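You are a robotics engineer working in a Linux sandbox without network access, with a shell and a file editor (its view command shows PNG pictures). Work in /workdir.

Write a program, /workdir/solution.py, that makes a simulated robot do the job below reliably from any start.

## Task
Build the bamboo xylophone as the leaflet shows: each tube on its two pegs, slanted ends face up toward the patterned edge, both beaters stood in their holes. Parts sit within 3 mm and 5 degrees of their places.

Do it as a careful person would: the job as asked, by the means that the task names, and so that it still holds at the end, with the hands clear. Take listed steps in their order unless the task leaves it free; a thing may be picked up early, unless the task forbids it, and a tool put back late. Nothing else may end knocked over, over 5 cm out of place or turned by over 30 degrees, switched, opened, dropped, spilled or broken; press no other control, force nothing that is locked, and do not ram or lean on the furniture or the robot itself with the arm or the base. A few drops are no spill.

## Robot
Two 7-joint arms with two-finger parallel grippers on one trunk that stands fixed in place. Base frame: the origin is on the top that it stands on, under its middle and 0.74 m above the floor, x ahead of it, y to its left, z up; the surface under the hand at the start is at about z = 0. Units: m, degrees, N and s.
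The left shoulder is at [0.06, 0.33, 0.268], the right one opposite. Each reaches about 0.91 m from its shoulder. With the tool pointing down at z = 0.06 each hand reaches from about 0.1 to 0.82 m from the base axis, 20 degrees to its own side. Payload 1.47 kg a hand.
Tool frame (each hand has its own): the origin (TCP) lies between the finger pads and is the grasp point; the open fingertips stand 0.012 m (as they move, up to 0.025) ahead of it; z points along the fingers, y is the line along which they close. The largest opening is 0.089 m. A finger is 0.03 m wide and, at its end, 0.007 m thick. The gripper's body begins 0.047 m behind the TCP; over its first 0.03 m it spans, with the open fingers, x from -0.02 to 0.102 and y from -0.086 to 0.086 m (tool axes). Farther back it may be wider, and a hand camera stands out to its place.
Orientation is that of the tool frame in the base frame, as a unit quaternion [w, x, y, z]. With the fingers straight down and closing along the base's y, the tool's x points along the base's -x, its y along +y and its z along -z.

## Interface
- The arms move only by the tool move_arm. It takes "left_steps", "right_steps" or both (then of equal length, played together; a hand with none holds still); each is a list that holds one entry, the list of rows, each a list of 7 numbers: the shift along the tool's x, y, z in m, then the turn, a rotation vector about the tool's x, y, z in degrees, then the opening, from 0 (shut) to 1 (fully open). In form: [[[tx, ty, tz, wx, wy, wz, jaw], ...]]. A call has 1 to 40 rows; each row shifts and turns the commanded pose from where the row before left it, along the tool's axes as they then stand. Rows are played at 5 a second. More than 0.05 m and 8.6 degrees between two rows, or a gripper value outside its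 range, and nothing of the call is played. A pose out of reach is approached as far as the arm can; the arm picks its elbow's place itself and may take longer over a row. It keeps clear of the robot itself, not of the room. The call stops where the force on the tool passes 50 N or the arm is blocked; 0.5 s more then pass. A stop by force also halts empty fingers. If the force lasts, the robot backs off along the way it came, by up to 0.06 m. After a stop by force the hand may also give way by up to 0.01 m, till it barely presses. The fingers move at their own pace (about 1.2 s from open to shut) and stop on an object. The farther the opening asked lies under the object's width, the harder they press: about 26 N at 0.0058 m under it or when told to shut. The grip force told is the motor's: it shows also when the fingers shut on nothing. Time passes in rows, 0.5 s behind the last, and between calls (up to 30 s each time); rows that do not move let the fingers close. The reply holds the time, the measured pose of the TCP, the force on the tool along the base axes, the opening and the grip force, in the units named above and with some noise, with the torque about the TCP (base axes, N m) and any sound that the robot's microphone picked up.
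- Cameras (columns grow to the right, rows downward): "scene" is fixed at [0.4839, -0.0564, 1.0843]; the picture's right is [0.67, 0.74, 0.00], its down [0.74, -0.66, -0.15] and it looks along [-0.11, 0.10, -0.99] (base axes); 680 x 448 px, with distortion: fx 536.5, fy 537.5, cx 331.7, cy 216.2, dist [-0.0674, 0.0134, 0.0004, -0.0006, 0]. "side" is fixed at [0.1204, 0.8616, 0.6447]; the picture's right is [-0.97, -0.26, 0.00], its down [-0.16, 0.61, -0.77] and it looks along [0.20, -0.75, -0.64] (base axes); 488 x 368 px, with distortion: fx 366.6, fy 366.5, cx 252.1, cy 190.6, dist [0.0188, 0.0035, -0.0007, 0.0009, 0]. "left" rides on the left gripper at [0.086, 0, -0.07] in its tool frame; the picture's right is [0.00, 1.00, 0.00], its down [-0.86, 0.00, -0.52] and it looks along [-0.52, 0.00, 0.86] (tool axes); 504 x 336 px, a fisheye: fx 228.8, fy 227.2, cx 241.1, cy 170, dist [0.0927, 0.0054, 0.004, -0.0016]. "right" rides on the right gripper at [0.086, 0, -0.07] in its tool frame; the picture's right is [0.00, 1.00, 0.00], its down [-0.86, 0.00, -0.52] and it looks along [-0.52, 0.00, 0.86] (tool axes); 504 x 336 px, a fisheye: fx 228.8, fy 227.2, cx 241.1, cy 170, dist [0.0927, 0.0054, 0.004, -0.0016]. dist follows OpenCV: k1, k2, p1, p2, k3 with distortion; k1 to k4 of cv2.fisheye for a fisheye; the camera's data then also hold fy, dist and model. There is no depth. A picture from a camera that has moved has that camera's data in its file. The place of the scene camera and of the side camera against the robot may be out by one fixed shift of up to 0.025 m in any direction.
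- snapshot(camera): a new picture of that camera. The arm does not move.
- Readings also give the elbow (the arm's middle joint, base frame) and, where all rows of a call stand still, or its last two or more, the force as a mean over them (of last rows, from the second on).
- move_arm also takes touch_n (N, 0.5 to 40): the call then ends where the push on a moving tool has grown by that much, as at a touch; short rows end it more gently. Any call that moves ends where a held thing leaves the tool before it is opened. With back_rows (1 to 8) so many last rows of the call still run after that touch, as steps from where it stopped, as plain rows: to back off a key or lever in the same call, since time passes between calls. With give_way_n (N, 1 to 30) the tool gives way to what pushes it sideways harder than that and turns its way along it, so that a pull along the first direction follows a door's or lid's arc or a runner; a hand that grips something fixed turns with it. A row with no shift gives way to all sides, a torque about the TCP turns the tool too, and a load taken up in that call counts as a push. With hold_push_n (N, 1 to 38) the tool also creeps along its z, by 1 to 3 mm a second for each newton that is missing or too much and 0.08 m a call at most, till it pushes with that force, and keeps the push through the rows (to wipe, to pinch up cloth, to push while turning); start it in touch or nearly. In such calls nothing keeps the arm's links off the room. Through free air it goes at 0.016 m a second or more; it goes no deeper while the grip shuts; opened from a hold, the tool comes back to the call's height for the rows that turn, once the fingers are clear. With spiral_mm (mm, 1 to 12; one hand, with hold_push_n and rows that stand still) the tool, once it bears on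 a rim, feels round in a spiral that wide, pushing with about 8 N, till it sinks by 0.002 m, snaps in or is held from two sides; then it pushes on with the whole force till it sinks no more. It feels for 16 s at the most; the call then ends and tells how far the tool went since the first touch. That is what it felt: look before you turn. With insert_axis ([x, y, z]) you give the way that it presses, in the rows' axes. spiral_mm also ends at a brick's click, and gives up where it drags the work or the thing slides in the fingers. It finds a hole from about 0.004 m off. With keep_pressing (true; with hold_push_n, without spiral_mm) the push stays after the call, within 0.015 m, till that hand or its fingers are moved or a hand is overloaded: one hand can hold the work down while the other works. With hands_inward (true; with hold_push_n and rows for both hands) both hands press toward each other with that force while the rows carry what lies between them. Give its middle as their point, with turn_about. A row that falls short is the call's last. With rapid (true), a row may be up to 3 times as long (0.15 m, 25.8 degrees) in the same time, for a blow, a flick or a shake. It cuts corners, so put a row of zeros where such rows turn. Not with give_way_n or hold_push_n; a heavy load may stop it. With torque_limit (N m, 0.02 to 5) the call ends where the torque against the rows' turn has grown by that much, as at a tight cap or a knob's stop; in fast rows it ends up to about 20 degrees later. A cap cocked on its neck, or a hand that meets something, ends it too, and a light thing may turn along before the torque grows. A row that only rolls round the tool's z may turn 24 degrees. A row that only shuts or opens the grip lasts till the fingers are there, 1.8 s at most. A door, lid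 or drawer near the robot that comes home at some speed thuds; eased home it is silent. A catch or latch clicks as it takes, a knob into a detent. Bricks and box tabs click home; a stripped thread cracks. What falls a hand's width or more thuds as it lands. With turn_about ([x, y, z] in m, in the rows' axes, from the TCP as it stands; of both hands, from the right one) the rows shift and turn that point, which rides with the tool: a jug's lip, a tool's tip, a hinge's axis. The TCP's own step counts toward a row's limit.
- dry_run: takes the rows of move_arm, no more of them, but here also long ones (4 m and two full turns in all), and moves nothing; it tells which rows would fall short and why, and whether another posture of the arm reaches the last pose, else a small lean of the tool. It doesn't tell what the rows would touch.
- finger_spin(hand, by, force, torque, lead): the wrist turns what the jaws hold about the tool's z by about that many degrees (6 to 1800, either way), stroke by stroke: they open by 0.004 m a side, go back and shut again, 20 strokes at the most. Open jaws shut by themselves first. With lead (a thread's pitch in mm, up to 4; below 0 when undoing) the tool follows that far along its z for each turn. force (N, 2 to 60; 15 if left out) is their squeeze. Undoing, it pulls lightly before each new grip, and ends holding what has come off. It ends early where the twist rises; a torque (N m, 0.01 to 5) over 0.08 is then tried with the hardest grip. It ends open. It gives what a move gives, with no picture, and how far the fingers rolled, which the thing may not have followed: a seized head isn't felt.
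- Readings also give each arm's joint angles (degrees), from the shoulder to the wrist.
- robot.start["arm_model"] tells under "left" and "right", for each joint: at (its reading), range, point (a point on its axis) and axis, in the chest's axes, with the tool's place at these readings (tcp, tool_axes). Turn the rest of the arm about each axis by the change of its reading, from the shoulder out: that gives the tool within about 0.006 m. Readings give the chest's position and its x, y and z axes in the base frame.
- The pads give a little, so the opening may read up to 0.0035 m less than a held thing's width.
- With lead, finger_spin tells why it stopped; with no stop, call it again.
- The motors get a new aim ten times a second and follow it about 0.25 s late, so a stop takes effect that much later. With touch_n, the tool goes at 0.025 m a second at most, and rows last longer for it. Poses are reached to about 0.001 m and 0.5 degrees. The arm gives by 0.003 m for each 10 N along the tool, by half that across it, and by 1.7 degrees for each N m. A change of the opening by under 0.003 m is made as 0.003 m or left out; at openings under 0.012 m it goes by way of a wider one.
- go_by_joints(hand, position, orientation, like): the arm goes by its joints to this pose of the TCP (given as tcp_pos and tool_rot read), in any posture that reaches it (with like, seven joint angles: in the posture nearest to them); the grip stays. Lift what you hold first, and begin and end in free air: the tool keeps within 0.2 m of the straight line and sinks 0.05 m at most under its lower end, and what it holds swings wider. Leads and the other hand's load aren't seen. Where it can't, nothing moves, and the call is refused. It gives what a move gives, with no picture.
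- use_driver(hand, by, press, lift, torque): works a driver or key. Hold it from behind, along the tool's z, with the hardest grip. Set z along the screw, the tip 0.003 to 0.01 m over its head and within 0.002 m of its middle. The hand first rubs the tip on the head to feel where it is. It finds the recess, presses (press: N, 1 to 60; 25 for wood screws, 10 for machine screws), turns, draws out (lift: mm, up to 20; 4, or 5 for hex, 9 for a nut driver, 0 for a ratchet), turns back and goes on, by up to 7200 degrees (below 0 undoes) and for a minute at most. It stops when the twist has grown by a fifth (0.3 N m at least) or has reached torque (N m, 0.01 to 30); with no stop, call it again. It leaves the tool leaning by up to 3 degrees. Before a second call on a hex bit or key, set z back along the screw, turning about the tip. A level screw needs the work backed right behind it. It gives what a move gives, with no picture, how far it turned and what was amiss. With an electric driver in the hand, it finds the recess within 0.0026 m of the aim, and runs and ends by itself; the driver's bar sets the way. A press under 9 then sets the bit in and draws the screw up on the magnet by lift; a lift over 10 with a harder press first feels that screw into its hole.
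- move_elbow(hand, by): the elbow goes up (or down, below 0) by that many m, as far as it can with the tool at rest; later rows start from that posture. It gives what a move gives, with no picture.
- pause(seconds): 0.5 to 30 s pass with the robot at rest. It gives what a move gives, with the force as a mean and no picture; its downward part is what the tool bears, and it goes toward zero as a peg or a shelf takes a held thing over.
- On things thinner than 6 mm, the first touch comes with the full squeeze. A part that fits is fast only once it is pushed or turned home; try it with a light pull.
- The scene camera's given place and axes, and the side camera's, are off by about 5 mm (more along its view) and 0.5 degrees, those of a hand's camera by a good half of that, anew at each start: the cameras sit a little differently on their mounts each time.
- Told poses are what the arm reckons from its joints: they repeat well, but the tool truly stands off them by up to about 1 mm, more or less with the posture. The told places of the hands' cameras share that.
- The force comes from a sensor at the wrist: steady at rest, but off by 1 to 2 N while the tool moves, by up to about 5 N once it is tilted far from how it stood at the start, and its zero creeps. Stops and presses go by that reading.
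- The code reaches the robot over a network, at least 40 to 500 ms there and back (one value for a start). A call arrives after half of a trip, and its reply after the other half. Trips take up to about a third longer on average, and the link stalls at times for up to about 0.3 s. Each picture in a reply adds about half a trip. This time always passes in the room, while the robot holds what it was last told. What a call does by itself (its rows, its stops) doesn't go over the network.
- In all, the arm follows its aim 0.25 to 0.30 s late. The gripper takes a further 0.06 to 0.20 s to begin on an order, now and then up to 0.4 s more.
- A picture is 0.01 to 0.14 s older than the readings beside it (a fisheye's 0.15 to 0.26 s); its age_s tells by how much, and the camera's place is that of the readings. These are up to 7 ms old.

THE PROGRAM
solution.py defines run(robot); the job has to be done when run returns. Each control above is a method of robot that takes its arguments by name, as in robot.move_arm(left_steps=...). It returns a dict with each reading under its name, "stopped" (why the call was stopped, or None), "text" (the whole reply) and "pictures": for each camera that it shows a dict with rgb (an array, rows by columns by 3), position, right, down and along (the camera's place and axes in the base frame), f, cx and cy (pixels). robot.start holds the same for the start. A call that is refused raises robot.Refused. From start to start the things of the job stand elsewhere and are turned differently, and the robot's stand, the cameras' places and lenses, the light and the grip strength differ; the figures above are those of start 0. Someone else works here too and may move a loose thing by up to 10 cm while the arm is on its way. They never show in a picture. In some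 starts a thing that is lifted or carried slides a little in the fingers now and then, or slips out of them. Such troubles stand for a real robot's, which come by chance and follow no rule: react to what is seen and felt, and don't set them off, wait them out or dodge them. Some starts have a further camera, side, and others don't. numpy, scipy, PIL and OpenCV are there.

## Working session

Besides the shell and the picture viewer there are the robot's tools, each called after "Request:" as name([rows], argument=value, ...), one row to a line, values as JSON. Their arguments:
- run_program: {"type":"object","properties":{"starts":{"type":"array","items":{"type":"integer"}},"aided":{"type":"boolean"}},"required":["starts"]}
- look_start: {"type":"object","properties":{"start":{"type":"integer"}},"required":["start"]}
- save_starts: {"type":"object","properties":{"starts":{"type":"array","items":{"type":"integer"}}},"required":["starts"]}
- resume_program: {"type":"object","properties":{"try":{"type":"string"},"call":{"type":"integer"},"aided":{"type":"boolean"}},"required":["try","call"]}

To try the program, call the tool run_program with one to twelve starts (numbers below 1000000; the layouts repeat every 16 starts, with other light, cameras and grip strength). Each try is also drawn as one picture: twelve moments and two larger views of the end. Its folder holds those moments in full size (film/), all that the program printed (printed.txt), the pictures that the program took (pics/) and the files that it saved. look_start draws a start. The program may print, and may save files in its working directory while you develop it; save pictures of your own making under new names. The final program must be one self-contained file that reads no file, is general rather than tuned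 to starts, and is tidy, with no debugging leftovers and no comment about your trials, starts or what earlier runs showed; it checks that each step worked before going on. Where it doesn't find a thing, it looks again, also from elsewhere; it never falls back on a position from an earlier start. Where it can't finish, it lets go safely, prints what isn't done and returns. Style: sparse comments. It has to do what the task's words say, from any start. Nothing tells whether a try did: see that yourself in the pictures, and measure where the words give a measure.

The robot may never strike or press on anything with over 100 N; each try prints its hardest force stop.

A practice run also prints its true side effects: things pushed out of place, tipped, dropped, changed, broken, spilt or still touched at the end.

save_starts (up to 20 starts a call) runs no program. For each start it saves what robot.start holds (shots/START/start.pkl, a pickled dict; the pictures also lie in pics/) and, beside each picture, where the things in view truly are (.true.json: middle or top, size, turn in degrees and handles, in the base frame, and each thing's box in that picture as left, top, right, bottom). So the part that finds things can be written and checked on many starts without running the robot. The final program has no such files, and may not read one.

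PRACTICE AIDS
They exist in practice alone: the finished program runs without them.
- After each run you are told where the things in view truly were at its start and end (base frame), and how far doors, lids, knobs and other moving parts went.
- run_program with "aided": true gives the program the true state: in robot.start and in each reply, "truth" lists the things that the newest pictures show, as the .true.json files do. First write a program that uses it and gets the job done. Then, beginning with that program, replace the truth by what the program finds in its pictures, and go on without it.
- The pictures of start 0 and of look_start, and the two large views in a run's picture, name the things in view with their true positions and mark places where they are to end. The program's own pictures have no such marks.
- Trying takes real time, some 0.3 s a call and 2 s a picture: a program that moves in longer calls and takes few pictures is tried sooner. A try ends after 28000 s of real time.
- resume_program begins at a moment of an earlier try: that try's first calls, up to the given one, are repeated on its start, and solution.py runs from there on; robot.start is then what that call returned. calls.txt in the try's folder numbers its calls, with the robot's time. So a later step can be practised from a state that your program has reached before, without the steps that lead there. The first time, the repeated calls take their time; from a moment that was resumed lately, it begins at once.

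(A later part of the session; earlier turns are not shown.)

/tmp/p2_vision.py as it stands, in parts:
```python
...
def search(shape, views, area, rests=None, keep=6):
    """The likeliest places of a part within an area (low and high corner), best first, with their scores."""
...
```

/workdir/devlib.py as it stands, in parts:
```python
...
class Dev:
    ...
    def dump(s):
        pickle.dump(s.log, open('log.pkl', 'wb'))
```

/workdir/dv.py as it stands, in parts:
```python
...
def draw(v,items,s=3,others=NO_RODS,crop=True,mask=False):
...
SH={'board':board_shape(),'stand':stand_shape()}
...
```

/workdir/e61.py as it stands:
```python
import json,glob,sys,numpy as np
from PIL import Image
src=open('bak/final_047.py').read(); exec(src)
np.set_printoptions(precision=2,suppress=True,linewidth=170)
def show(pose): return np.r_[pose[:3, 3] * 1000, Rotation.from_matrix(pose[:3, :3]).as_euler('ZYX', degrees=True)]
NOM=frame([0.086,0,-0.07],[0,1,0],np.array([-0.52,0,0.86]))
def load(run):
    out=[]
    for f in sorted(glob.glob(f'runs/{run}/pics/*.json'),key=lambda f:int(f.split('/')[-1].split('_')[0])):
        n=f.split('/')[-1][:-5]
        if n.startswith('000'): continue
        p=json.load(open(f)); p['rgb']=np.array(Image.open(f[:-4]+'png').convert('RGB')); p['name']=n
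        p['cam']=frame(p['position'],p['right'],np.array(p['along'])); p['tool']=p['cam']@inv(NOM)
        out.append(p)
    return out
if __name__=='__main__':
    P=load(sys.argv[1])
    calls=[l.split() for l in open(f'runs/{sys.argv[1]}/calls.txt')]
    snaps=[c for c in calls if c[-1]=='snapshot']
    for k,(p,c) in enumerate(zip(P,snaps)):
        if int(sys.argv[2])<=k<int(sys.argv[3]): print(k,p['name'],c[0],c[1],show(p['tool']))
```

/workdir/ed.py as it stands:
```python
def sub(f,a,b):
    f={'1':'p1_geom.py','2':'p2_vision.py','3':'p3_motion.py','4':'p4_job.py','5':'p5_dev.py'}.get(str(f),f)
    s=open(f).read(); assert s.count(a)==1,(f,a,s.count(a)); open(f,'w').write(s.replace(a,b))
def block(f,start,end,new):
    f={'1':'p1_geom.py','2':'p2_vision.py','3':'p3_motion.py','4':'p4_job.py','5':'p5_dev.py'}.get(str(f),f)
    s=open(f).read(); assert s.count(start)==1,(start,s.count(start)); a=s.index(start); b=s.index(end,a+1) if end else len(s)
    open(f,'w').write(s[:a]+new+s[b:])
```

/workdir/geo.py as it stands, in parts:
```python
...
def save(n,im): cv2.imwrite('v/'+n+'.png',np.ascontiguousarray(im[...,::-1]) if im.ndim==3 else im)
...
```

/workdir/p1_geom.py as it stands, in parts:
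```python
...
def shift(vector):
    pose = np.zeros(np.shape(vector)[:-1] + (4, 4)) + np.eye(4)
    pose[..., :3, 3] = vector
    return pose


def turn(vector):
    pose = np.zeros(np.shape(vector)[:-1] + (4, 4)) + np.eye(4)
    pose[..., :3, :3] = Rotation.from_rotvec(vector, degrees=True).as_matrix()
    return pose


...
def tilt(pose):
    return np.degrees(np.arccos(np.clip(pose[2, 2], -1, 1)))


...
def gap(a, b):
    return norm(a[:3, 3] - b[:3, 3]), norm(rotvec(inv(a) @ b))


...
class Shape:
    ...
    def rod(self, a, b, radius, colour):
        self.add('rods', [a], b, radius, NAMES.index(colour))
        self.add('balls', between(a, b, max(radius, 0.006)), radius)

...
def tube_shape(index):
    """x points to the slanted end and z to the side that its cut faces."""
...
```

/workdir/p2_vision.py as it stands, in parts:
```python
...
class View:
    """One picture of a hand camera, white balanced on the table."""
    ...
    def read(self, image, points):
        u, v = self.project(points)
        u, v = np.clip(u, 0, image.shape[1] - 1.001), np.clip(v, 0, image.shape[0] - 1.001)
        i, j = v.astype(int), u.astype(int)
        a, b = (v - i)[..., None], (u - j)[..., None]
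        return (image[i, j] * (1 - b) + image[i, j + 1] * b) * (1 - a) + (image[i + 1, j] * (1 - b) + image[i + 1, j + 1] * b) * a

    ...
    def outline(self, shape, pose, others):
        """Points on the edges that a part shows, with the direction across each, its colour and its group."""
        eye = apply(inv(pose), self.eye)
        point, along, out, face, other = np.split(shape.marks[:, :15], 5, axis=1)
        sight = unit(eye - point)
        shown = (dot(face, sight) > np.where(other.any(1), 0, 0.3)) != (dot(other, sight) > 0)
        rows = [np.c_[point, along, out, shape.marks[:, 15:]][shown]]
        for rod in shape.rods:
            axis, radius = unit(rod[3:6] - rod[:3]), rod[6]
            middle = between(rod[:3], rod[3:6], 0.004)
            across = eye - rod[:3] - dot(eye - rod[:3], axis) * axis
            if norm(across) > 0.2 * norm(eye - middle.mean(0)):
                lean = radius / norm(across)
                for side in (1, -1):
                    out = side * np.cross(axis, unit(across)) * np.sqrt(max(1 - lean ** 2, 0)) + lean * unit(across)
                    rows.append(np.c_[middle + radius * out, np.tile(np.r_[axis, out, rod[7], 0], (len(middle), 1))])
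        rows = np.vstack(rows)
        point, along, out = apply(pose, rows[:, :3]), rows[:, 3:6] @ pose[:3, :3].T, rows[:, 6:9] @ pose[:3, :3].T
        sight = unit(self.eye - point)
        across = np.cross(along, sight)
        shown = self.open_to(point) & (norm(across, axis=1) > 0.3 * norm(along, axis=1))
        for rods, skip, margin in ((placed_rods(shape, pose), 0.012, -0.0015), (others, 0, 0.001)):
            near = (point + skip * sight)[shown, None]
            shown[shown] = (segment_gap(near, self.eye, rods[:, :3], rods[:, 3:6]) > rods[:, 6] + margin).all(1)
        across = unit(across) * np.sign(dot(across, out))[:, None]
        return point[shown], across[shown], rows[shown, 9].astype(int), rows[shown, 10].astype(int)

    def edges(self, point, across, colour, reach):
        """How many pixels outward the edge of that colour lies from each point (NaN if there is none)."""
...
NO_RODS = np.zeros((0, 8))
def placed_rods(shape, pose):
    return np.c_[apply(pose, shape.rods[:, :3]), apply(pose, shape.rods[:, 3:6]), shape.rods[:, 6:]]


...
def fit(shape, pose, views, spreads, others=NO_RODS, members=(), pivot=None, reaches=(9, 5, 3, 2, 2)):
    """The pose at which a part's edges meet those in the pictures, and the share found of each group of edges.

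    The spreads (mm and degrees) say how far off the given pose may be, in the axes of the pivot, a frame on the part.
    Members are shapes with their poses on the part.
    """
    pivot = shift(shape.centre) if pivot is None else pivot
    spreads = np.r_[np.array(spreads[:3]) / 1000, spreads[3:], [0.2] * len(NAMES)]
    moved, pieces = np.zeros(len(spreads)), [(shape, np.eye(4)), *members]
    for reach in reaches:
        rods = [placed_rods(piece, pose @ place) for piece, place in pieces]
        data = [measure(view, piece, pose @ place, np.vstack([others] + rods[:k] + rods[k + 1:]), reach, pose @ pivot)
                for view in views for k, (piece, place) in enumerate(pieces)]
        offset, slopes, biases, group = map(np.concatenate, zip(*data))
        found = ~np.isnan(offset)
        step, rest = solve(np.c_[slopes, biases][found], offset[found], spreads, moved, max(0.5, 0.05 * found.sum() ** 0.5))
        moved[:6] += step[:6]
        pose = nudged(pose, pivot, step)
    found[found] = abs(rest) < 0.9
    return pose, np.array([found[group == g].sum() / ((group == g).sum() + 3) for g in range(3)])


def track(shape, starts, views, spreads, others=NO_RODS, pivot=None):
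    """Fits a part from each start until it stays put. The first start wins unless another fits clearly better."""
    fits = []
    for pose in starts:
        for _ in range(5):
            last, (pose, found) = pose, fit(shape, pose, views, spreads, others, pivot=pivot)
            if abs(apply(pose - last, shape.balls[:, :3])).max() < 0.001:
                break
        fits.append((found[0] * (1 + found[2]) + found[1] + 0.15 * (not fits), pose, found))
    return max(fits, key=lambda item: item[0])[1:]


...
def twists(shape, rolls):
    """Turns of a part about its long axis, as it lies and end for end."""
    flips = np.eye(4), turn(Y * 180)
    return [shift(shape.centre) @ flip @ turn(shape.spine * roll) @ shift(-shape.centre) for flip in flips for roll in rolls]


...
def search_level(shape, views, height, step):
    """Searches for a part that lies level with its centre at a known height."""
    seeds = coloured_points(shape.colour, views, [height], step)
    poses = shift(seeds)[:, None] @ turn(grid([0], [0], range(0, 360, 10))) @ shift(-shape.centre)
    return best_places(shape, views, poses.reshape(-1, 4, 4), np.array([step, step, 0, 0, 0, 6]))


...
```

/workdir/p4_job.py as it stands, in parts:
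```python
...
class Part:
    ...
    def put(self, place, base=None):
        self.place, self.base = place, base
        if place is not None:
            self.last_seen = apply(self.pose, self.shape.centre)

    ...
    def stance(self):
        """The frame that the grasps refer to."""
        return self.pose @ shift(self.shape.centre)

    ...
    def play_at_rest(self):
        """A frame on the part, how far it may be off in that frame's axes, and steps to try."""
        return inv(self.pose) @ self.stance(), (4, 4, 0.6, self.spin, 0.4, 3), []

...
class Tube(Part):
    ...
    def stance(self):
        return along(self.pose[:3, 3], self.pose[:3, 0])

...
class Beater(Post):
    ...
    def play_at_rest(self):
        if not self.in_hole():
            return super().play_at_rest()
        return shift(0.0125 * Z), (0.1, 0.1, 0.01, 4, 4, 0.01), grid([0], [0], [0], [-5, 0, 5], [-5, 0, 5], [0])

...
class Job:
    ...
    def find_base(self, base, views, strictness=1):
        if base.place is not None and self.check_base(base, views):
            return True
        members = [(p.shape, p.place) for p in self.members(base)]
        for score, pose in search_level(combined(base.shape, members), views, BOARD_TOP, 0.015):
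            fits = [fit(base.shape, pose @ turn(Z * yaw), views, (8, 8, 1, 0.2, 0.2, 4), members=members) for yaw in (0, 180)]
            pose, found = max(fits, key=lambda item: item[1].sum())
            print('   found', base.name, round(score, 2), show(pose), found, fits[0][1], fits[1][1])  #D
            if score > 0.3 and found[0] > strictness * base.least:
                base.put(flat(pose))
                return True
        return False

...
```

View /workdir/v/o.png

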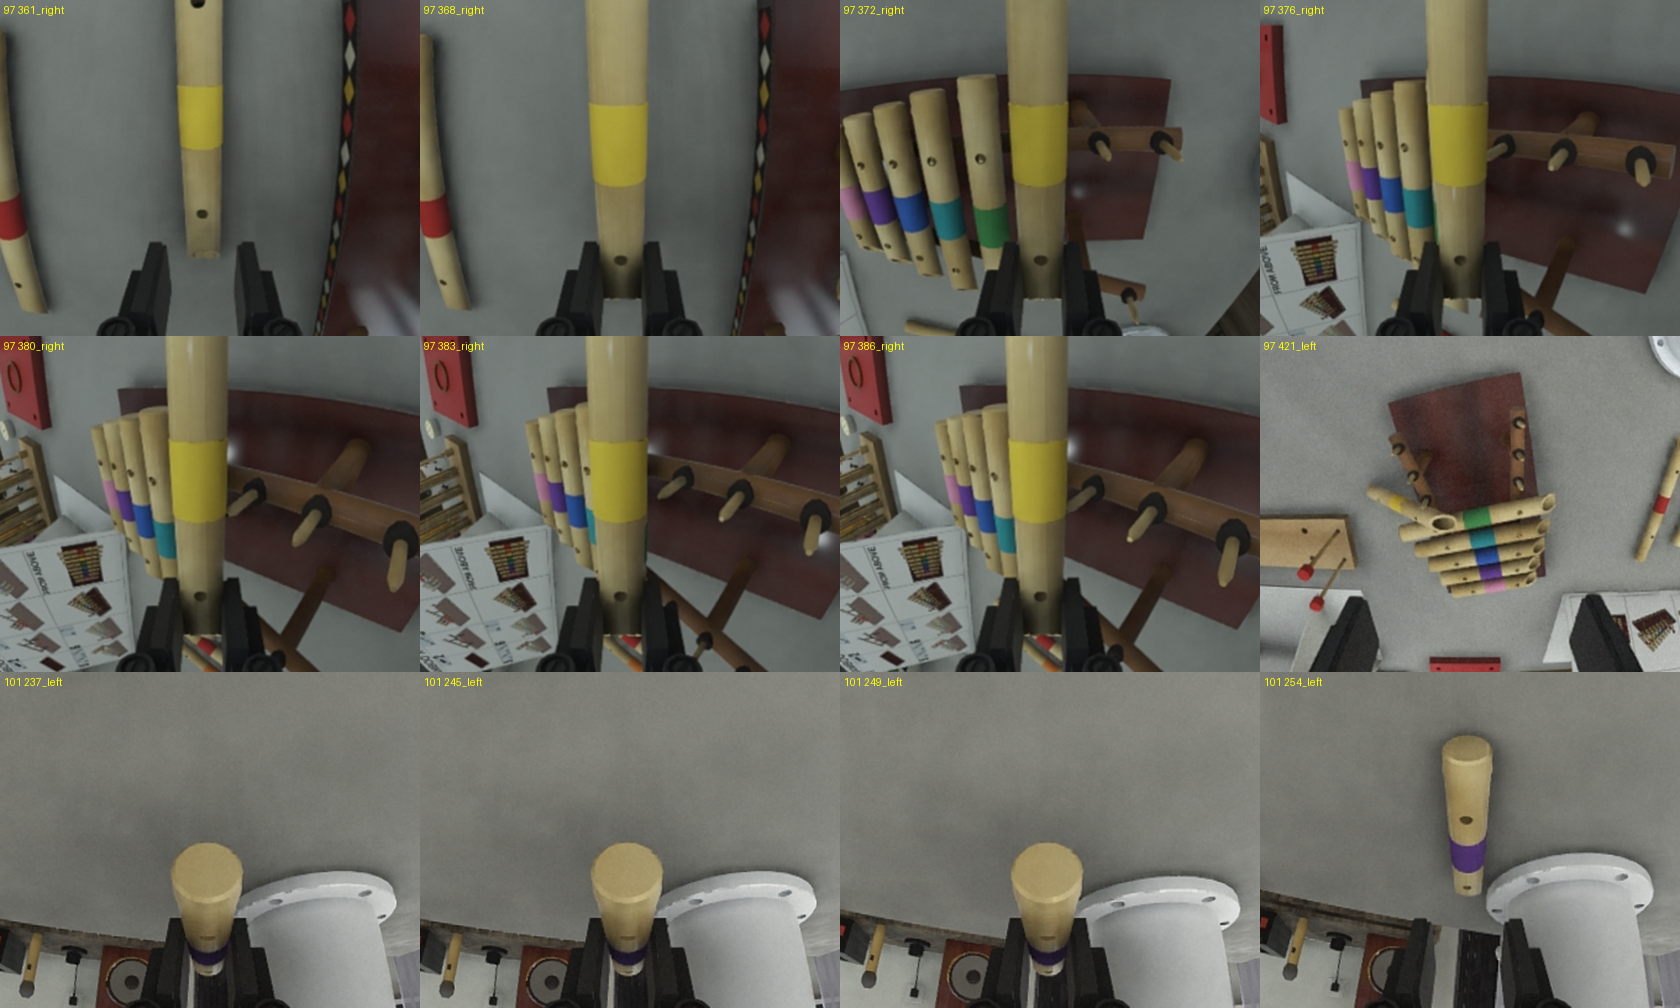

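```bash
cd /workdir && cat > e64.py <<'E'
from e61 import *
from dv import draw
P=load('047_start97')
sh=tube_shape(5)
V={k:View(P[k],P[k]['tool'],0.03,NOM) for k in (69,70)}
for k in range(12,20): V[k]=View(P[k],P[k]['tool'],0.089,NOM)
for k in range(2,12): V[k]=View(P[k],P[k]['tool'],0.089,NOM)
t=Tube('y',sh)
ims=[]
for yaw in (5,185):
  for k in (69,70):
    pose=shift([0.292,0.222,0.009])@turn(Z*yaw); t.put(pose)
    pivot,spreads,_=t.play_at_rest()
    r,found=track(sh,[pose]+list(t.stance()@twists(sh,range(0,360,45))),[V[k]],spreads,NO_RODS,pivot)
    print(yaw,k,show(r),found)
    if yaw==5: ims.append(draw(V[k],[(sh,r)],2,crop=False)[:,200:760])
for ks in (range(2,12),range(12,20),[69]):
  vs=[V[k] for k in ks if tilt(V[k].camera)>140]
  print([ (round(s,2),show(p)) for s,p in search_level(sh,vs,0.009,0.004)[:1]])
Image.fromarray(np.hstack(ims)).save('v/o.png')
E
python3 e64.py
cat > e65.py <<'E'
import re,glob,numpy as np
np.set_printoptions(precision=2,suppress=True,linewidth=170)
rows=[]
for f in sorted(glob.glob('runs/03[5789]*/dev.txt')+glob.glob('runs/04[03568]*/dev.txt')):
    lines=open(f).read().split('\n')
    for i,line in enumerate(lines):
        m=re.search(r'check (\w+ \w+) \[([^\]]*)\] \[([^\]]*)\] \[([^\]]*)\]',line)
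        if m and 'pic' in line and any('plan' in l for l in lines[i-2:i]):
            ok=not any('is not where' in l for l in lines[i+1:i+2])
            rows.append((f[5:16],m.group(1),ok,*[np.array(m.group(k).split(),float) for k in (2,3,4)]))
for kind in ('tube','trestle','beater'):
    R=[r for r in rows if kind in r[1] and r[2]]
    print(kind,len(R)); print(np.percentile([r[4] for r in R],[0,.2,.5,1,5,50],axis=0).T)
    if kind=='tube':
        for r in rows:
            if kind in r[1] and (not r[2] or r[4][0]<0.7 or r[4][1]<0.5 or r[4][2]<0.45): print(*r)
E
python3 e65.py
```

```text
5 69 [ 291.17  225.61    7.25 -174.63    0.16   -0.59] [0.94 0.91 0.64]
5 70 [294.43 226.07   8.4    5.44  -0.08   1.27] [0.38 0.   0.05]
185 69 [ 291.17  225.61    7.25 -174.63    0.16   -0.59] [0.94 0.91 0.64]
185 70 [ 294.1   226.06    8.03 -174.56   -0.13   -0.  ] [0.44 0.   0.  ]
[(np.float64(0.92), array([289.09, 222.56,   9.  ,   5.41,   0.  ,   0.  ]))]
[(np.float64(0.77), array([292.41, 219.53,   9.  ,   5.66,   0.  ,   0.  ]))]
[(np.float64(0.97), array([ 289.  ,  225.86,    9.  , -175.51,    0.  ,    0.  ]))]
tube 1375
[[0.53 0.69 0.77 0.78 0.86 0.92]
 [0.46 0.67 0.82 0.86 0.91 0.91]
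 [0.15 0.22 0.3  0.33 0.42 0.82]]
035_start27 red tube False [-0. -0.  0. -0.  0.  0.] [0. 0. 0.] [0. 0. 0.]
035_start28 purple tube True [ 1.25  0.11 -0.32  0.04 -0.18  0.78] [0.91 0.91 0.36] [-0.92 -0.85 -0.32]
035_start29 purple tube True [ 0.07 -0.09 -0.22  0.06 -0.06 -0.37] [0.91 0.91 0.36] [-0.   -0.11 -0.22]
035_start30 pink tube True [ 0.24  0.31 -0.33 -0.19  0.06  1.79] [0.93 0.91 0.36] [-0.3  -0.25 -0.33]
035_start30 pink tube False [-0.  0. -0. -0.  0.  0.] [0. 0. 0.] [0. 0. 0.]
035_start30 pink tube True [ 0.66  0.29 -0.14 -0.32  0.16  1.17] [0.93 0.91 0.42] [-0.71 -0.16 -0.14]
035_start31 pink tube True [-0.02  0.42 -0.36  0.32  0.07 -0.08] [0.93 0.91 0.42] [ 0.14 -0.4  -0.36]
035_start31 green tube False [-0.  0. -0.  0.  0.  0.] [0. 0. 0.] [0. 0. 0.]
035_start35 pink tube True [-0.16  0.61 -0.51 -0.29  0.11  1.87] [0.93 0.91 0.42] [ 0.32 -0.55 -0.51]
035_start35 pink tube True [ 0.17  0.08 -0.15  0.08 -0.01  0.59] [0.91 0.91 0.33] [-0.14 -0.12 -0.15]
035_start35 blue tube False [-0. -0.  0.  0.  0.  0.] [0. 0. 0.] [0. 0. 0.]
035_start36 pink tube True [ 0.24  0.2  -0.3   0.22  0.13  0.71] [0.93 0.91 0.42] [-0.26 -0.17 -0.3 ]
035_start37 pink tube True [-0.51  0.56 -0.29 -0.31  0.1  -0.62] [0.93 0.91 0.36] [ 0.43 -0.63 -0.29]
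037_start29 purple tube True [-0.03 -0.26 -0.25  0.12 -0.02  0.45] [0.91 0.91 0.36] [-0.19 -0.18 -0.25]
037_start31 pink tube True [ 0.14  0.45 -0.47  0.17  0.13  0.26] [0.93 0.91 0.42] [-0.   -0.47 -0.47]
037_start31 pink tube True [ 0.36 -0.06 -0.12 -0.08 -0.13  0.15] [0.91 0.91 0.15] [-0.36 -0.05 -0.12]
037_start32 blue tube False [ -6.56  -1.82  -0.64 179.94   0.16  -0.55] [0.25 0.46 0.04] [ 6.11  3.   -0.64]
037_start34 teal tube True [ 0.34  0.44 -0.21  0.09 -0.12 -1.22] [0.92 0.91 0.36] [ 0.1  -0.55 -0.21]
038_start29 purple tube True [-0.11 -0.68 -0.4   0.04 -0.    0.07] [0.91 0.91 0.36] [-0.52 -0.45 -0.4 ]
038_start31 pink tube True [ 0.59  0.67 -0.27  0.1   0.02  0.28] [0.93 0.91 0.36] [-0.37 -0.81 -0.27]
038_start31 pink tube True [ 0.25  0.03 -0.32  0.   -0.18 -0.09] [0.9  0.91 0.31] [-0.23 -0.1  -0.32]
038_start33 pink tube True [ 0.1  -0.08 -0.47  0.2   0.25  1.89] [0.93 0.91 0.42] [-0.07  0.11 -0.47]
038_start33 pink tube True [ 0.67 -0.25 -0.41 -0.04 -0.25 -0.17] [0.91 0.91 0.43] [-0.55  0.45 -0.41]
038_start33 teal tube False [ -30.29    6.06   -0.41 -179.61   -0.19   -0.88] [0.29 0.11 0.08] [30.21 -6.47 -0.31]
038_start34 pink tube True [ 0.54  0.94 -0.48 -0.32  0.05 -0.97] [0.93 0.91 0.42] [-0.53 -0.95 -0.48]
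038_start34 purple tube False [ 0.  0. -0. -0.  0.  0.] [0. 0. 0.] [0. 0. 0.]
038_start34 teal tube True [ 0.5  -0.33 -0.11 -0.11 -0.23 -0.09] [0.92 0.91 0.33] [-0.58 -0.15 -0.11]
038_start38 teal tube True [-0.21 -0.01 -0.63 -0.08  0.11 -1.  ] [0.92 0.91 0.27] [ 0.18  0.11 -0.63]
039_start39 green tube False [ 0. -0.  0. -0.  0.  0.] [0. 0. 0.] [0. 0. 0.]
039_start40 blue tube True [ 0.38  0.35 -0.48  0.02 -0.18  1.12] [0.89 0.91 0.43] [-0.48 -0.2  -0.48]
039_start40 yellow tube False [ 0.  0. -0. -0.  0. -0.] [0. 0. 0.] [0. 0. 0.]
039_start41 pink tube True [ 0.23  0.29  0.07 -0.57 -0.21  2.58] [0.93 0.91 0.36] [-0.15 -0.34  0.07]
039_start44 purple tube True [ 0.44  0.97 -0.69  0.18 -0.15  0.48] [0.91 0.91 0.36] [ 0.23 -1.04 -0.69]
039_start44 blue tube True [ 0.56 -0.11 -0.13 -0.05 -0.28 -0.04] [0.91 0.91 0.36] [-0.37 -0.44 -0.13]
039_start45 purple tube True [-0.3  -0.48 -0.1  -0.03 -0.04 -1.02] [0.91 0.91 0.36] [-0.54 -0.18 -0.1 ]
039_start47 pink tube True [-0.43 -0.25 -0.18 -0.04 -0.1   1.02] [0.93 0.91 0.42] [ 0.34  0.36 -0.18]
039_start48 blue tube False [-0. -0. -0. -0.  0.  0.] [0. 0. 0.] [0. 0. 0.]
039_start49 pink tube False [ -3.59  -2.76   0.81  -9.63  -2.69 -18.87] [0.1  0.11 0.05] [4.29 1.47 0.76]
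039_start49 pink tube True [ 0.01 -0.23 -0.07  0.13 -0.03 -1.6 ] [0.93 0.91 0.42] [ 0.06  0.22 -0.07]
039_start49 blue tube True [-0.2   0.43 -0.42 -0.23  0.04  0.33] [0.91 0.91 0.36] [ 0.16 -0.45 -0.42]
039_start50 teal tube True [-0.07 -0.36 -0.3   0.09  0.16 -1.1 ] [0.91 0.91 0.36] [-0.22  0.3  -0.3 ]
040_start40 teal tube True [ 0.06  0.83 -0.45  0.08  0.01 -0.96] [0.92 0.91 0.36] [-0.1  -0.82 -0.45]
040_start42 pink tube True [ 0.53 -0.48  0.12  0.04 -0.04  0.58] [0.93 0.91 0.33] [0.   0.72 0.12]
040_start51 pink tube False [-0. -0. -0. -0.  0. -0.] [0. 0. 0.] [0. 0. 0.]
040_start51 pink tube True [ 0.71  1.01 -0.5  -0.62  0.21  2.  ] [0.93 0.91 0.42] [-0.5  -1.13 -0.49]
040_start51 blue tube True [-0.29  0.11 -0.54  0.23  0.38 -0.99] [0.92 0.91 0.36] [ 0.17 -0.25 -0.54]
040_start51 blue tube True [ 0.12  0.12 -0.07 -0.04  0.03  0.18] [0.91 0.91 0.36] [-0.17 -0.03 -0.07]
040_start52 pink tube True [ 0.17  0.41 -0.09  0.15 -0.09  0.18] [0.93 0.91 0.36] [-0.21 -0.38 -0.09]
040_start53 pink tube True [ 0.02  0.27 -0.07  0.2  -0.   -2.6 ] [0.92 0.91 0.36] [-0.06 -0.26 -0.07]
040_start53 purple tube False [4.44 3.76 0.13 0.81 0.06 0.  ] [0.03 0.   0.07] [-2.97 -5.    0.14]
040_start53 blue tube True [-0.39 -0.42 -0.21  0.03  0.02 -1.12] [0.92 0.91 0.36] [ 0.4   0.41 -0.21]
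040_start53 teal tube True [-0.5  -0.35 -0.2   0.12  0.11 -2.47] [0.92 0.91 0.23] [ 0.56  0.24 -0.19]
040_start57 pink tube True [ 0.89  0.36 -0.31 -0.38  0.06  2.4 ] [0.91 0.91 0.36] [-0.78 -0.56 -0.31]
040_start57 pink tube False [ 8.83 -3.38 -2.73 -0.87  0.81 46.94] [0.  0.2 0. ] [-9.36  1.27 -2.75]
040_start58 pink tube True [-0.05 -0.3  -0.12  0.04  0.02  0.88] [0.93 0.91 0.42] [ 0.26  0.16 -0.12]
040_start59 purple tube True [-0.15  1.27 -0.94 -0.11  0.05 -2.53] [0.91 0.91 0.36] [ 0.1   1.28 -0.94]
040_start59 blue tube True [ 0.19  0.52 -0.44 -0.19  0.15 -4.26] [0.92 0.91 0.36] [-0.55  0.01 -0.44]
040_start59 teal tube False [-0. -0. -0.  0.  0.  0.] [0. 0. 0.] [0. 0. 0.]
040_start60 pink tube True [-0.59 -0.17 -0.15 -0.41 -0.27  0.29] [0.93 0.91 0.34] [-0.5  -0.37 -0.15]
040_start60 red tube False [ 0.  0.  0.  0.  0. -0.] [0. 0. 0.] [0. 0. 0.]
043_start61 purple tube True [ 0.34 -0.07 -0.25  0.09 -0.05 -1.15] [0.91 0.91 0.27] [ 0.22 -0.27 -0.24]
043_start63 pink tube True [-0.24  0.43 -0.13 -0.09 -0.13  2.02] [0.93 0.91 0.36] [ 0.36 -0.34 -0.13]
043_start63 purple tube False [0. 0. 0. 0. 0. 0.] [0. 0. 0.] [0. 0. 0.]
043_start64 blue tube True [ 0.42 -0.04  0.1  -0.   -0.07 -0.57] [0.9  0.91 0.36] [-0.42 -0.04  0.1 ]
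043_start64 teal tube True [-0.08 -0.44 -0.23 -0.33 -0.24  0.85] [0.92 0.91 0.36] [ 0.33  0.3  -0.23]
043_start65 blue tube False [-1.87 -2.   -0.03 -0.23 -0.03 -9.76] [0.01 0.11 0.  ] [ 2.06  1.8  -0.03]
043_start65 blue tube True [ -2.84  -0.34   0.22 178.16   1.33  -3.39] [0.62 0.46 0.7 ] [2.77 0.23 0.71]
043_start65 blue tube True [ 0.11 -0.11 -0.15 -0.2   0.35 -0.02] [0.59 0.46 0.61] [ 0.12 -0.12 -0.13]
043_start65 blue tube True [-0.23  0.07  0.8   0.2   2.96  1.3 ] [0.53 0.46 0.5 ] [-0.33  0.1   0.76]
043_start65 teal tube True [-0.64  0.09 -0.32  0.05 -0.15  0.33] [0.92 0.91 0.27] [ 0.64 -0.1  -0.31]
043_start66 pink tube True [ 0.19  0.63 -0.14  0.1  -0.09 -1.76] [0.93 0.91 0.42] [-0.19 -0.64 -0.14]
043_start66 yellow tube False [-0.  0.  0. -0.  0. -0.] [0. 0. 0.] [0. 0. 0.]
043_start67 pink tube True [-0.18  0.42 -0.46  0.26  0.1   1.8 ] [0.91 0.91 0.18] [ 0.28 -0.36 -0.46]
043_start67 pink tube True [ 0.06 -0.01 -0.23  0.01 -0.05 -0.35] [0.88 0.91 0.31] [-0.06 -0.01 -0.23]
043_start67 blue tube True [ 0.45  0.12 -1.06  0.07 -0.18  0.38] [0.91 0.91 0.36] [-0.44  0.16 -1.06]
043_start68 teal tube True [-0.83 -0.13 -0.26 -0.4  -0.09 -2.83] [0.92 0.91 0.36] [-0.84  0.06 -0.27]
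043_start68 green tube True [ 0.18 -0.42 -0.43  0.04  0.05 -3.77] [0.94 0.91 0.36] [ 0.34  0.3  -0.43]
043_start72 purple tube True [ 0.37 -0.3  -0.4  -0.06 -0.01 -0.45] [0.91 0.91 0.42] [-0.33 -0.34 -0.4 ]
043_start72 purple tube True [ 0.25  0.52 -0.11  0.07 -0.09  0.12] [0.91 0.91 0.42] [ 0.49 -0.3  -0.11]
043_start74 pink tube True [ 0.87 -0.83 -0.04 -0.09  0.06  0.48] [0.93 0.91 0.36] [ 0.03  1.2  -0.04]
043_start90 green tube False [ 0.  0.  0. -0.  0. -0.] [0. 0. 0.] [0. 0. 0.]
045_start10 pink tube True [ 0.68 -0.53 -0.23  0.18  0.07 -1.05] [0.91 0.91 0.42] [-0.06  0.86 -0.23]
045_start10 pink tube True [ 0.08 -0.15  0.04 -0.06 -0.05 -0.2 ] [0.93 0.91 0.38] [0.06 0.16 0.04]
045_start10 teal tube True [ 1.02 -0.38 -0.24 -0.05  0.08  0.22] [0.92 0.89 0.36] [-0.38  1.02 -0.24]
045_start10 red tube False [-0.04 -0.03 -0.   -0.    0.    0.  ] [0. 0. 0.] [ 0.04  0.03 -0.  ]
045_start71 pink tube True [ 0.85  0.89 -0.42  0.2  -0.25 -0.32] [0.93 0.91 0.42] [-0.36 -1.17 -0.42]
045_start71 pink tube False [-0. -0.  0.  0.  0.  0.] [0. 0. 0.] [0. 0. 0.]
045_start71 pink tube True [ 0.08 -0.   -0.02 -0.02 -0.15 -0.35] [0.9  0.91 0.38] [-0.07 -0.04 -0.02]
045_start71 pink tube True [ 0.34 -0.03 -0.23  0.07 -0.32 -1.12] [0.91 0.91 0.43] [-0.31 -0.13 -0.23]
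045_start73 pink tube True [-0.73  0.44 -0.2  -0.59 -0.03 -1.62] [0.93 0.91 0.42] [ 0.81 -0.25 -0.2 ]
045_start73 blue tube True [ 0.35  0.05 -0.14  0.05 -0.14 -1.1 ] [0.9  0.91 0.36] [-0.35 -0.05 -0.14]
045_start75 purple tube True [-0.33  0.08 -0.37 -0.06 -0.09  0.34] [0.91 0.91 0.36] [-0.31  0.14 -0.37]
045_start76 purple tube True [ 0.08  0.67 -0.33  0.04 -0.15 -0.8 ] [0.91 0.91 0.36] [ 0.34 -0.58 -0.33]
045_start77 purple tube True [ 0.17 -0.78 -0.15  0.02 -0.08  0.46] [0.91 0.91 0.36] [-0.36 -0.71 -0.15]
045_start78 pink tube True [ 0.21 -0.01 -0.35  0.03  0.09 -0.34] [0.93 0.91 0.42] [-0.21  0.06 -0.35]
045_start78 pink tube False [  -4.69    5.99   -4.25  179.9     0.12 -177.16] [0.15 0.14 0.19] [ 3.33 -6.85 -4.24]
045_start78 teal tube True [ 0.02 -0.29 -0.11 -0.04  0.   -0.19] [0.92 0.91 0.36] [-0.23 -0.18 -0.11]
045_start79 pink tube True [-0.01  1.04 -0.51 -0.13  0.03 -0.16] [0.93 0.91 0.36] [ 0.31 -0.99 -0.51]
045_start79 purple tube True [-0.12 -0.04 -0.59  0.03 -0.04 -0.96] [0.91 0.91 0.38] [ 0.04 -0.12 -0.59]
045_start84 pink tube True [ 1.3  -0.12 -0.17  0.28 -0.07  0.91] [0.92 0.91 0.42] [-1.28  0.27 -0.17]
046_start82 pink tube True [ 0.69  0.   -0.17 -0.23  0.01  0.26] [0.91 0.91 0.33] [-0.69 -0.01 -0.17]
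046_start82 pink tube True [-0.17 -0.13 -0.3  -0.01  0.16  0.06] [0.93 0.91 0.31] [ 0.16  0.13 -0.3 ]
046_start82 teal tube True [-0.22 -1.22 -0.46  0.21 -0.04  0.24] [0.92 0.91 0.36] [-0.75  0.99 -0.46]
046_start83 pink tube True [-0.54  0.08 -0.25  0.23 -0.06  2.52] [0.89 0.91 0.42] [ 0.54  0.07 -0.25]
046_start83 pink tube True [ 0.26  0.03 -0.28 -0.05 -0.04  1.06] [0.89 0.91 0.21] [-0.25 -0.1  -0.28]
046_start84 pink tube True [ 0.39 -0.48 -0.25  0.2   0.06  0.47] [0.93 0.91 0.42] [-0.33  0.52 -0.25]
046_start84 blue tube False [  -4.73    8.49   -5.94 -179.91   -0.14  179.17] [0.29 0.46 0.  ] [ 5.93 -7.69 -5.96]
046_start85 pink tube True [ 0.13  0.18 -0.11 -0.09  0.03 -0.68] [0.91 0.91 0.38] [-0.15 -0.16 -0.11]
046_start85 blue tube True [ 0.76  0.37 -0.05  0.11 -0.15 -1.07] [0.91 0.91 0.36] [-0.77 -0.35 -0.05]
046_start85 blue tube True [-0.04 -0.01 -0.09 -0.05 -0.05 -0.19] [0.91 0.91 0.36] [ 0.04  0.01 -0.09]
046_start87 pink tube True [-0.15  0.54 -0.3   0.39 -0.04  0.24] [0.91 0.91 0.33] [ 0.37 -0.42 -0.3 ]
046_start87 pink tube True [ 0.41  0.3  -0.09 -0.03 -0.21  0.29] [0.9  0.91 0.31] [-0.23 -0.45 -0.09]
046_start89 pink tube True [-0.07  0.81 -0.16  0.1   0.    0.3 ] [0.93 0.91 0.42] [ 0.26 -0.77 -0.16]
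046_start89 blue tube True [-0.03  1.25 -0.08  0.08 -0.04 -2.59] [0.92 0.91 0.36] [ 0.02 -1.25 -0.08]
046_start94 pink tube True [-1.12  0.73 -0.37 -0.01  0.1   0.06] [0.93 0.91 0.36] [ 0.94 -0.95 -0.36]
046_start94 pink tube True [ 0.74  0.13 -0.37 -0.01 -0.09 -0.24] [0.91 0.91 0.38] [-0.75  0.03 -0.37]
046_start94 blue tube True [ 0.05  0.38 -0.45 -0.12 -0.14  1.04] [0.91 0.91 0.36] [-0.11 -0.37 -0.45]
trestle 333
[[0.56 0.57 0.57 0.6  0.63 0.74]
 [0.4  0.41 0.42 0.44 0.52 0.65]
 [0.4  0.41 0.45 0.47 0.54 0.74]]
beater 1408
[[0.   0.   0.   0.56 0.67 0.67]
 [0.33 0.54 0.7  0.74 0.81 0.89]
 [0.   0.   0.   0.   0.   0.  ]]
```

View /workdir/v/o.png

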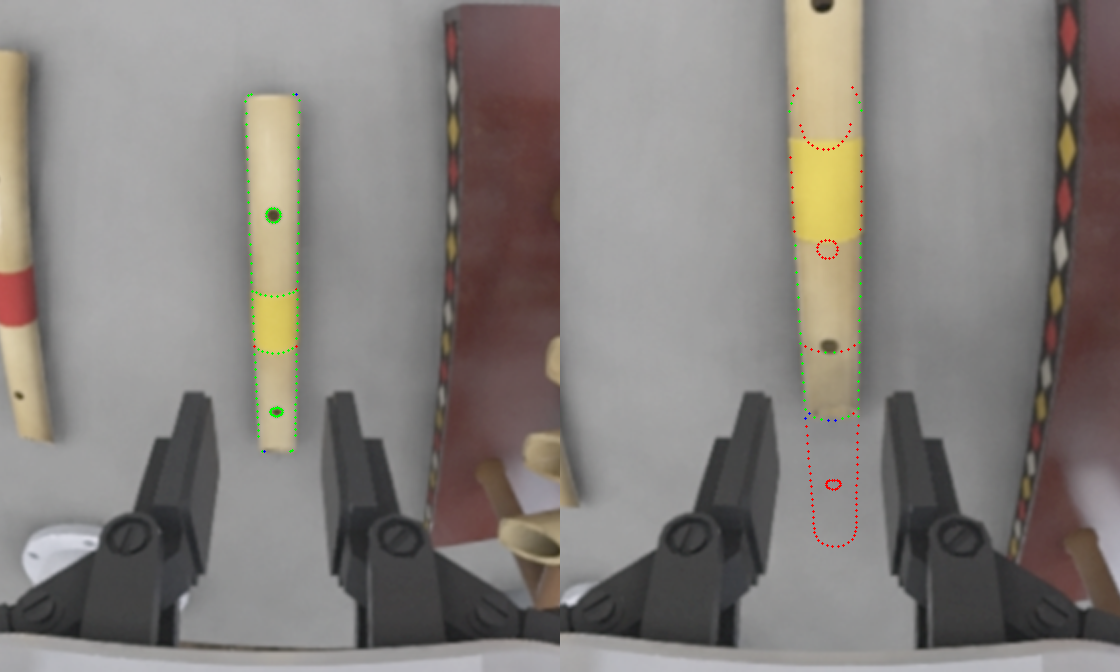

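```bash
cd /workdir && cat > ed1.py <<'E'
from ed import *
sub(2,"np.tile(np.r_[axis, out, rod[7], 0], (len(middle), 1))","np.tile(np.r_[axis, out, rod[7], -1], (len(middle), 1))")
sub(2,'''    """The pose at which a part's edges meet those in the pictures, and the share found of each group of edges.

    The spreads''','''    """The pose at which a part's edges meet those in the pictures, and the shares of them that were found.

    The shares are those of the three groups of edges and, last, of all but the rods' sides, which match wherever a rod slides.
    The spreads''')
sub(2,"""    return pose, np.array([found[group == g].sum() / ((group == g).sum() + 3) for g in range(3)])
""","""    return pose, np.array([found[some].sum() / (some.sum() + 3) for some in (group <= 0, group == 1, group == 2, group >= 0)])
""")
sub(2,"""    return max(fits, key=lambda item: item[0])[1:]
""","""    return max((item for item in fits if item[2][3] >= fits[0][2][3]), key=lambda item: item[0])[1:]
""")
sub(4,"key=lambda item: item[1].sum())","key=lambda item: item[1][:3].sum())")
E
python3 ed1.py
cat > e66.py <<'E'
# marks share of right fits, on logged pictures
import sys,glob,pickle
src=''.join(l for f in ('p1_geom.py','p2_vision.py','p3_motion.py','p4_job.py') for l in open(f) if not l.rstrip().endswith('#D'))
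from dv import mkview,show,SH
exec(src)
np.set_printoptions(precision=2,suppress=True,linewidth=170)
out=[]
runs=sorted(glob.glob('runs/04[0356]*/log.pkl'))[int(sys.argv[1])::2]
for f in runs:
    L=pickle.load(open(f,'rb'))
    for k,p in enumerate(L[:-1]):
        if k<20: continue
        nxt=L[k+1]; h=p['name']; T=shift(p['pose'][h][0]); T[:3,:3]=p['pose'][h][1]
        v=None
        def view():
            return View(p,T,p['width'][h],p['mount'])
        if p['holding'] is not None:
            pose=T@p['holding']
            c=[n for n,q in nxt['parts'].items() if 'tube' in n and q is not None and gap(q,pose)[0]<0.012]
            if c:
                v=view(); n=c[0]
                others=np.vstack([NO_RODS]+[placed_rods(SH[m],q) for m,q in p['parts'].items() if q is not None and m!=n and 'trestle' not in m and m not in('board','stand')])
                r,found=track(SH[n],[pose],[v],(1.5,0.7,1.5,8,2,1),others)
                out.append(('held',f[5:16],k,n,show(p['holding'])[4],found))
        else:
            for n,q in nxt['parts'].items():
                if 'tube' not in n or q is None or nxt['holding'] is not None and p['parts'][n] is None: continue
                q=p['parts'][n] if nxt['holding'] is not None else q
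                d=norm(q[:3,3]-T[:3,3])
                near=d<0.1 and norm((q[:3,3]-T[:3,3])[:2])<0.022
                if near:
                    v=v or view()
                    others=np.vstack([NO_RODS]+[placed_rods(SH[m],s) for m,s in p['parts'].items() if s is not None and m!=n and m not in('board','stand')])
                    r,found=track(SH[n],[q],[v],(4,4,0.6,8,0.4,3),others)
                    out.append(('seated' if p['bases'][n] else 'rest',f[5:16],k,n,d,found))
    # final survey
    vs=[]
    for p in L[-8:]:
        h=p['name']; T=shift(p['pose'][h][0]); T[:3,:3]=p['pose'][h][1]; vs.append(View(p,T,p['width'][h],p['mount']))
    for n,q in p['parts'].items():
        if 'tube' in n and q is not None:
            others=np.vstack([NO_RODS]+[placed_rods(SH[m],s) for m,s in p['parts'].items() if s is not None and m!=n and m not in('board','stand')])
            out.append(('far',f[5:16],0,n,0,track(SH[n],[q],vs,(4,4,0.6,8,0.4,3),others)[1]))
pickle.dump(out,open(f'v/e66_{sys.argv[1]}.pkl','wb'))
E
export OMP_NUM_THREADS=1 OPENBLAS_NUM_THREADS=1; time (python3 e66.py 0 & python3 e66.py 1; wait)
cat > e67.py <<'E'
import pickle,numpy as np
np.set_printoptions(precision=2,suppress=True,linewidth=170)
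R=sum([pickle.load(open(f'v/e66_{k}.pkl','rb')) for k in (0,1)],[])
for kind in ('held','rest','seated','far'):
    S=[r for r in R if r[0]==kind]; print(kind,len(S),np.percentile([r[5][3] for r in S],[0,.5,1,2,5,20,50]))
    for r in sorted(S,key=lambda r:r[5][3])[:14 if kind!='far' else 4]: print('  ',*r[1:4],round(r[4],2),r[5])
E
python3 e67.py
```

```text
held 1666 [0.58 0.68 0.71 0.74 0.79 0.9  0.94]
   043_start65 63 blue tube 30.21 [0.59 0.74 0.48 0.58]
   043_start65 64 blue tube 28.46 [0.59 0.74 0.52 0.6 ]
   040_start52 43 purple tube -29.97 [0.31 0.53 0.62 0.62]
   045_start73 46 purple tube -30.88 [0.29 0.53 0.62 0.62]
   040_start53 110 orange tube 0.07 [0.91 0.6  0.39 0.63]
   046_start86 40 pink tube -29.98 [0.5  0.26 0.86 0.67]
   043_start67 81 orange tube -14.97 [0.85 0.74 0.39 0.67]
   040_start42 68 green tube -30.29 [0.48 0.53 0.7  0.67]
   045_start70 40 pink tube -29.75 [0.33 0.21 0.9  0.67]
   046_start86 39 pink tube -29.98 [0.58 0.26 0.9  0.69]
   046_start86 41 pink tube -30.07 [0.42 0.26 0.9  0.69]
   046_start86 42 pink tube -29.94 [0.58 0.26 0.9  0.69]
   043_start62 123 orange tube -31.42 [0.77 0.47 0.76 0.69]
   045_start70 36 pink tube -29.78 [0.5  0.63 0.66 0.69]
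rest 810 [0.09 0.33 0.81 0.86 0.88 0.92 0.95]
   043_start62 109 yellow tube 0.06 [0.12 0.06 0.03 0.09]
   043_start62 100 yellow tube 0.06 [0.09 0.   0.1  0.14]
   043_start62 106 yellow tube 0.06 [0.1  0.   0.03 0.15]
   043_start62 103 yellow tube 0.06 [0.03 0.31 0.   0.17]
   043_start65 66 blue tube 0.08 [0.63 0.46 0.33 0.33]
   045_start73 114 red tube 0.07 [0.9  0.   0.32 0.36]
   043_start65 62 blue tube 0.06 [0.53 0.46 0.44 0.38]
   040_start60 34 pink tube 0.1 [0.93 0.91 0.38 0.78]
   046_start93 48 blue tube 0.1 [0.92 0.91 0.51 0.8 ]
   046_start83 35 pink tube 0.05 [0.89 0.91 0.21 0.83]
   045_start78 93 orange tube 0.05 [0.85 0.86 0.65 0.84]
   043_start67 34 pink tube 0.1 [0.91 0.91 0.18 0.85]
   043_start67 35 pink tube 0.05 [0.88 0.91 0.31 0.85]
   046_start82 38 pink tube 0.05 [0.93 0.91 0.31 0.85]
seated 390 [0.6  0.69 0.76 0.79 0.82 0.89 0.92]
   040_start58 92 green tube 0.07 [0.82 0.14 0.44 0.6 ]
   045_start10 74 green tube 0.07 [0.82 0.38 0.43 0.64]
   040_start42 74 green tube 0.07 [0.87 0.   0.52 0.69]
   040_start60 68 green tube 0.07 [0.94 0.   0.36 0.74]
   045_start78 63 purple tube 0.07 [0.91 0.   0.67 0.76]
   046_start94 61 teal tube 0.07 [0.93 0.5  0.36 0.77]
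   043_start74 74 green tube 0.07 [0.84 0.   0.64 0.77]
   043_start62 61 teal tube 0.07 [0.93 0.62 0.36 0.78]
   040_start53 97 green tube 0.07 [0.9  0.   0.71 0.79]
   046_start92 68 green tube 0.07 [0.92 0.7  0.36 0.79]
   046_start85 75 yellow tube 0.07 [0.9  0.7  0.68 0.8 ]
   046_start94 75 yellow tube 0.07 [0.92 0.57 0.6  0.8 ]
   043_start64 95 red tube 0.07 [0.83 0.73 0.68 0.81]
   040_start53 104 yellow tube 0.07 [0.9  0.8  0.69 0.81]
far 384 [0.6  0.6  0.61 0.63 0.68 0.74 0.81]
   046_start89 0 red tube 0 [0.87 0.12 0.75 0.6 ]
   043_start64 0 yellow tube 0 [0.79 0.22 0.68 0.6 ]
   045_start71 0 pink tube 0 [0.87 0.09 0.65 0.6 ]
   045_start71 0 green tube 0 [0.92 0.25 0.68 0.61]
real	0m52.476s
user	1m37.379s
sys	0m2.993s
```

```bash
cd /workdir && grep -n "blue" runs/043_start65/dev.txt | cut -c1-200 | head -30; grep -n "pic 11[2-6] " runs/045_start73/dev.txt | cut -c1-200; grep -n "pic \(99\|100\|101\|103\) " runs/043_start62/dev.txt | cut -c1-200; python3 pv.py 043_start65 2 3 60:blue 61:blue 62:blue 63:blue 64:blue 66:blue; cat pv.py
```

```text
14:   found blue tube 0.86 [257.07 286.67   9.4  174.22   0.05  -2.11] [0.92 0.59 0.8 ]
103:== blue tube 257.7 348.5
106:   [pic 48 c219 t=367]   check blue tube [ 0.37  0.65 -0.3   0.09 -0.16  2.53] [0.92 0.91 0.64] [-0.44 -0.61 -0.3 ]
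107:   [pic 49 c222 t=371]   check blue tube [-1.87 -2.   -0.03 -0.23 -0.03 -9.76] [0.01 0.11 0.  ] [ 2.06  1.8  -0.03]
108:the blue tube is not where it was; looking again
122:   candidate blue tube 0.91 [ 275.6   361.85  136.71  109.12  -61.23 -112.93]
123:   [pic 56 c249 t=422]   [pic 57 c252 t=425]   [pic 58 c258 t=433]   [pic 59 c261 t=436]   located blue tube 0.92 [ 204.22  303.02    8.29  177.68   10.01 -177.36] tilt 170 [0.89 0.28 0.73]
124:== blue tube 394.6 435.7
133:   [pic 60 c274 t=464]   check blue tube [ -2.84  -0.34   0.22 178.16   1.33  -3.39] [0.62 0.46 0.7 ] [2.77 0.23 0.71]
134:== blue tube 464.1 449.3
141:   [pic 61 c283 t=479]   check blue tube [ 0.11 -0.11 -0.15 -0.2   0.35 -0.02] [0.59 0.46 0.61] [ 0.12 -0.12 -0.13]
142:   [pic 62 c286 t=483]   check blue tube [-0.23  0.07  0.8   0.2   2.96  1.3 ] [0.53 0.46 0.5 ] [-0.33  0.1   0.76]
150:there is no way to carry the blue tube; looking again
154:   [pic 66 c308 t=508]   check blue tube [ 1.6  -0.54  0.37  0.18  0.81 -0.79] [0.63 0.46 0.33] [ 1.52 -0.65  0.51]
161:   check blue tube [-0.29  0.26  1.24 -0.34  0.69  0.25] [0.93 0.21 0.55] [-0.36  0.28  1.22]
169:== blue tube 533.1 550.4
176:   [pic 75 c347 t=582]   check blue tube [  -1.68    0.06   -0.44 -179.72   -3.8   179.73] [0.86 0.91 0.82] [-1.64  0.18 -0.54]
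177:== blue tube 571.9 581.7
182:   [pic 76 c358 t=605]   check blue tube [ 0.37  0.01 -0.23  0.07 -0.04 -0.41] [0.86 0.91 0.83] [-0.37  0.02 -0.23]
183:   [pic 77 c361 t=609]   check blue tube [ 0.51  0.06  0.2  -0.07  0.22  0.13] [0.78 0.86 0.9 ] [-0.52 -0.02  0.21]
198:   check blue tube [-0.28 -0.51  0.13 -0.09  0.09 -0.04] [0.77 0.5  0.87] [ 0.55 -0.16  0.13]
389:   check blue tube [-1.08 -2.   -0.05 -0.05  0.14 -2.03] [0.93 0.58 0.77] [ 2.18 -0.63 -0.05]
261:   [pic 109 c504 t=769]   [pic 110 c507 t=774]   [pic 111 c513 t=782]   [pic 112 c516 t=785]   located red tube 0.98 [ 321.92  153.42    9.28 -150.89   -0.1    99.24] tilt 99 [0.98 0.37 0.96]
264:   [pic 113 c525 t=810]   check red tube [  0.17   0.37  -0.17  -0.13  -0.24 -16.12] [0.96 0.34 0.76] [ 0.03 -0.41 -0.17]
265:   [pic 114 c528 t=814]   check red tube [ 0.01  0.21  0.36 -0.14 -0.15  7.59] [0.9  0.43 0.83] [ 0.09 -0.18  0.36]
270:   [pic 115 c534 t=826]   check red tube [ 0.56 -3.93 -0.32  0.23 -0.09  9.22] [0.97 0.91 0.7 ] [-2.39  3.18 -0.32]
275:   [pic 116 c543 t=844]   check red tube [-0.49 -0.54  0.2   0.13  0.13 -0.17] [0.95 0.91 0.82] [0.17 0.71 0.2 ]
218:   [pic 99 c449 t=783]   check yellow tube [ 0.3   0.46 -0.94 -0.24 -0.31 -1.04] [0.97 0.91 0.72] [-0.35 -0.43 -0.93]
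219:   [pic 100 c452 t=788]   check yellow tube [-0.14  0.11  0.24 -0.13  0.07 -0.02] [0.95 0.91 0.73] [ 0.13 -0.12  0.24]
224:   [pic 101 c458 t=800]   check yellow tube [ 0.2  -1.41 -0.19  0.31  0.16 16.38] [0.97 0.   0.9 ] [-0.05  1.43 -0.19]
229:   [pic 103 c468 t=814]   check yellow tube [0.01 0.19 0.27 0.22 0.09 2.14] [0.97 0.   0.9 ] [-0.03 -0.19  0.27]
# pv.py run scale cols pic[:names[:from]] ...
from dv import *
import sys
L=runlog(sys.argv[1]); s=float(sys.argv[2]); ims=[]
for a in sys.argv[4:]:
    a=a.split(':'); k=int(a[0]); v=lv(L,k); P=L[min(int(a[2]) if len(a)>2 else k+1,len(L)-1)]['parts']
    names=[n for n in P if len(a)>1 and any(x and x in n for x in a[1].split(','))]
    im=draw(v,[(SH[n],P[n]) for n in names if P[n] is not None],s=s,crop=False); cv2.putText(im,str(k),(5,20),0,0.7,(0,255,255),2); ims.append(im)
sheet(ims,'o',cols=int(sys.argv[3]))
```

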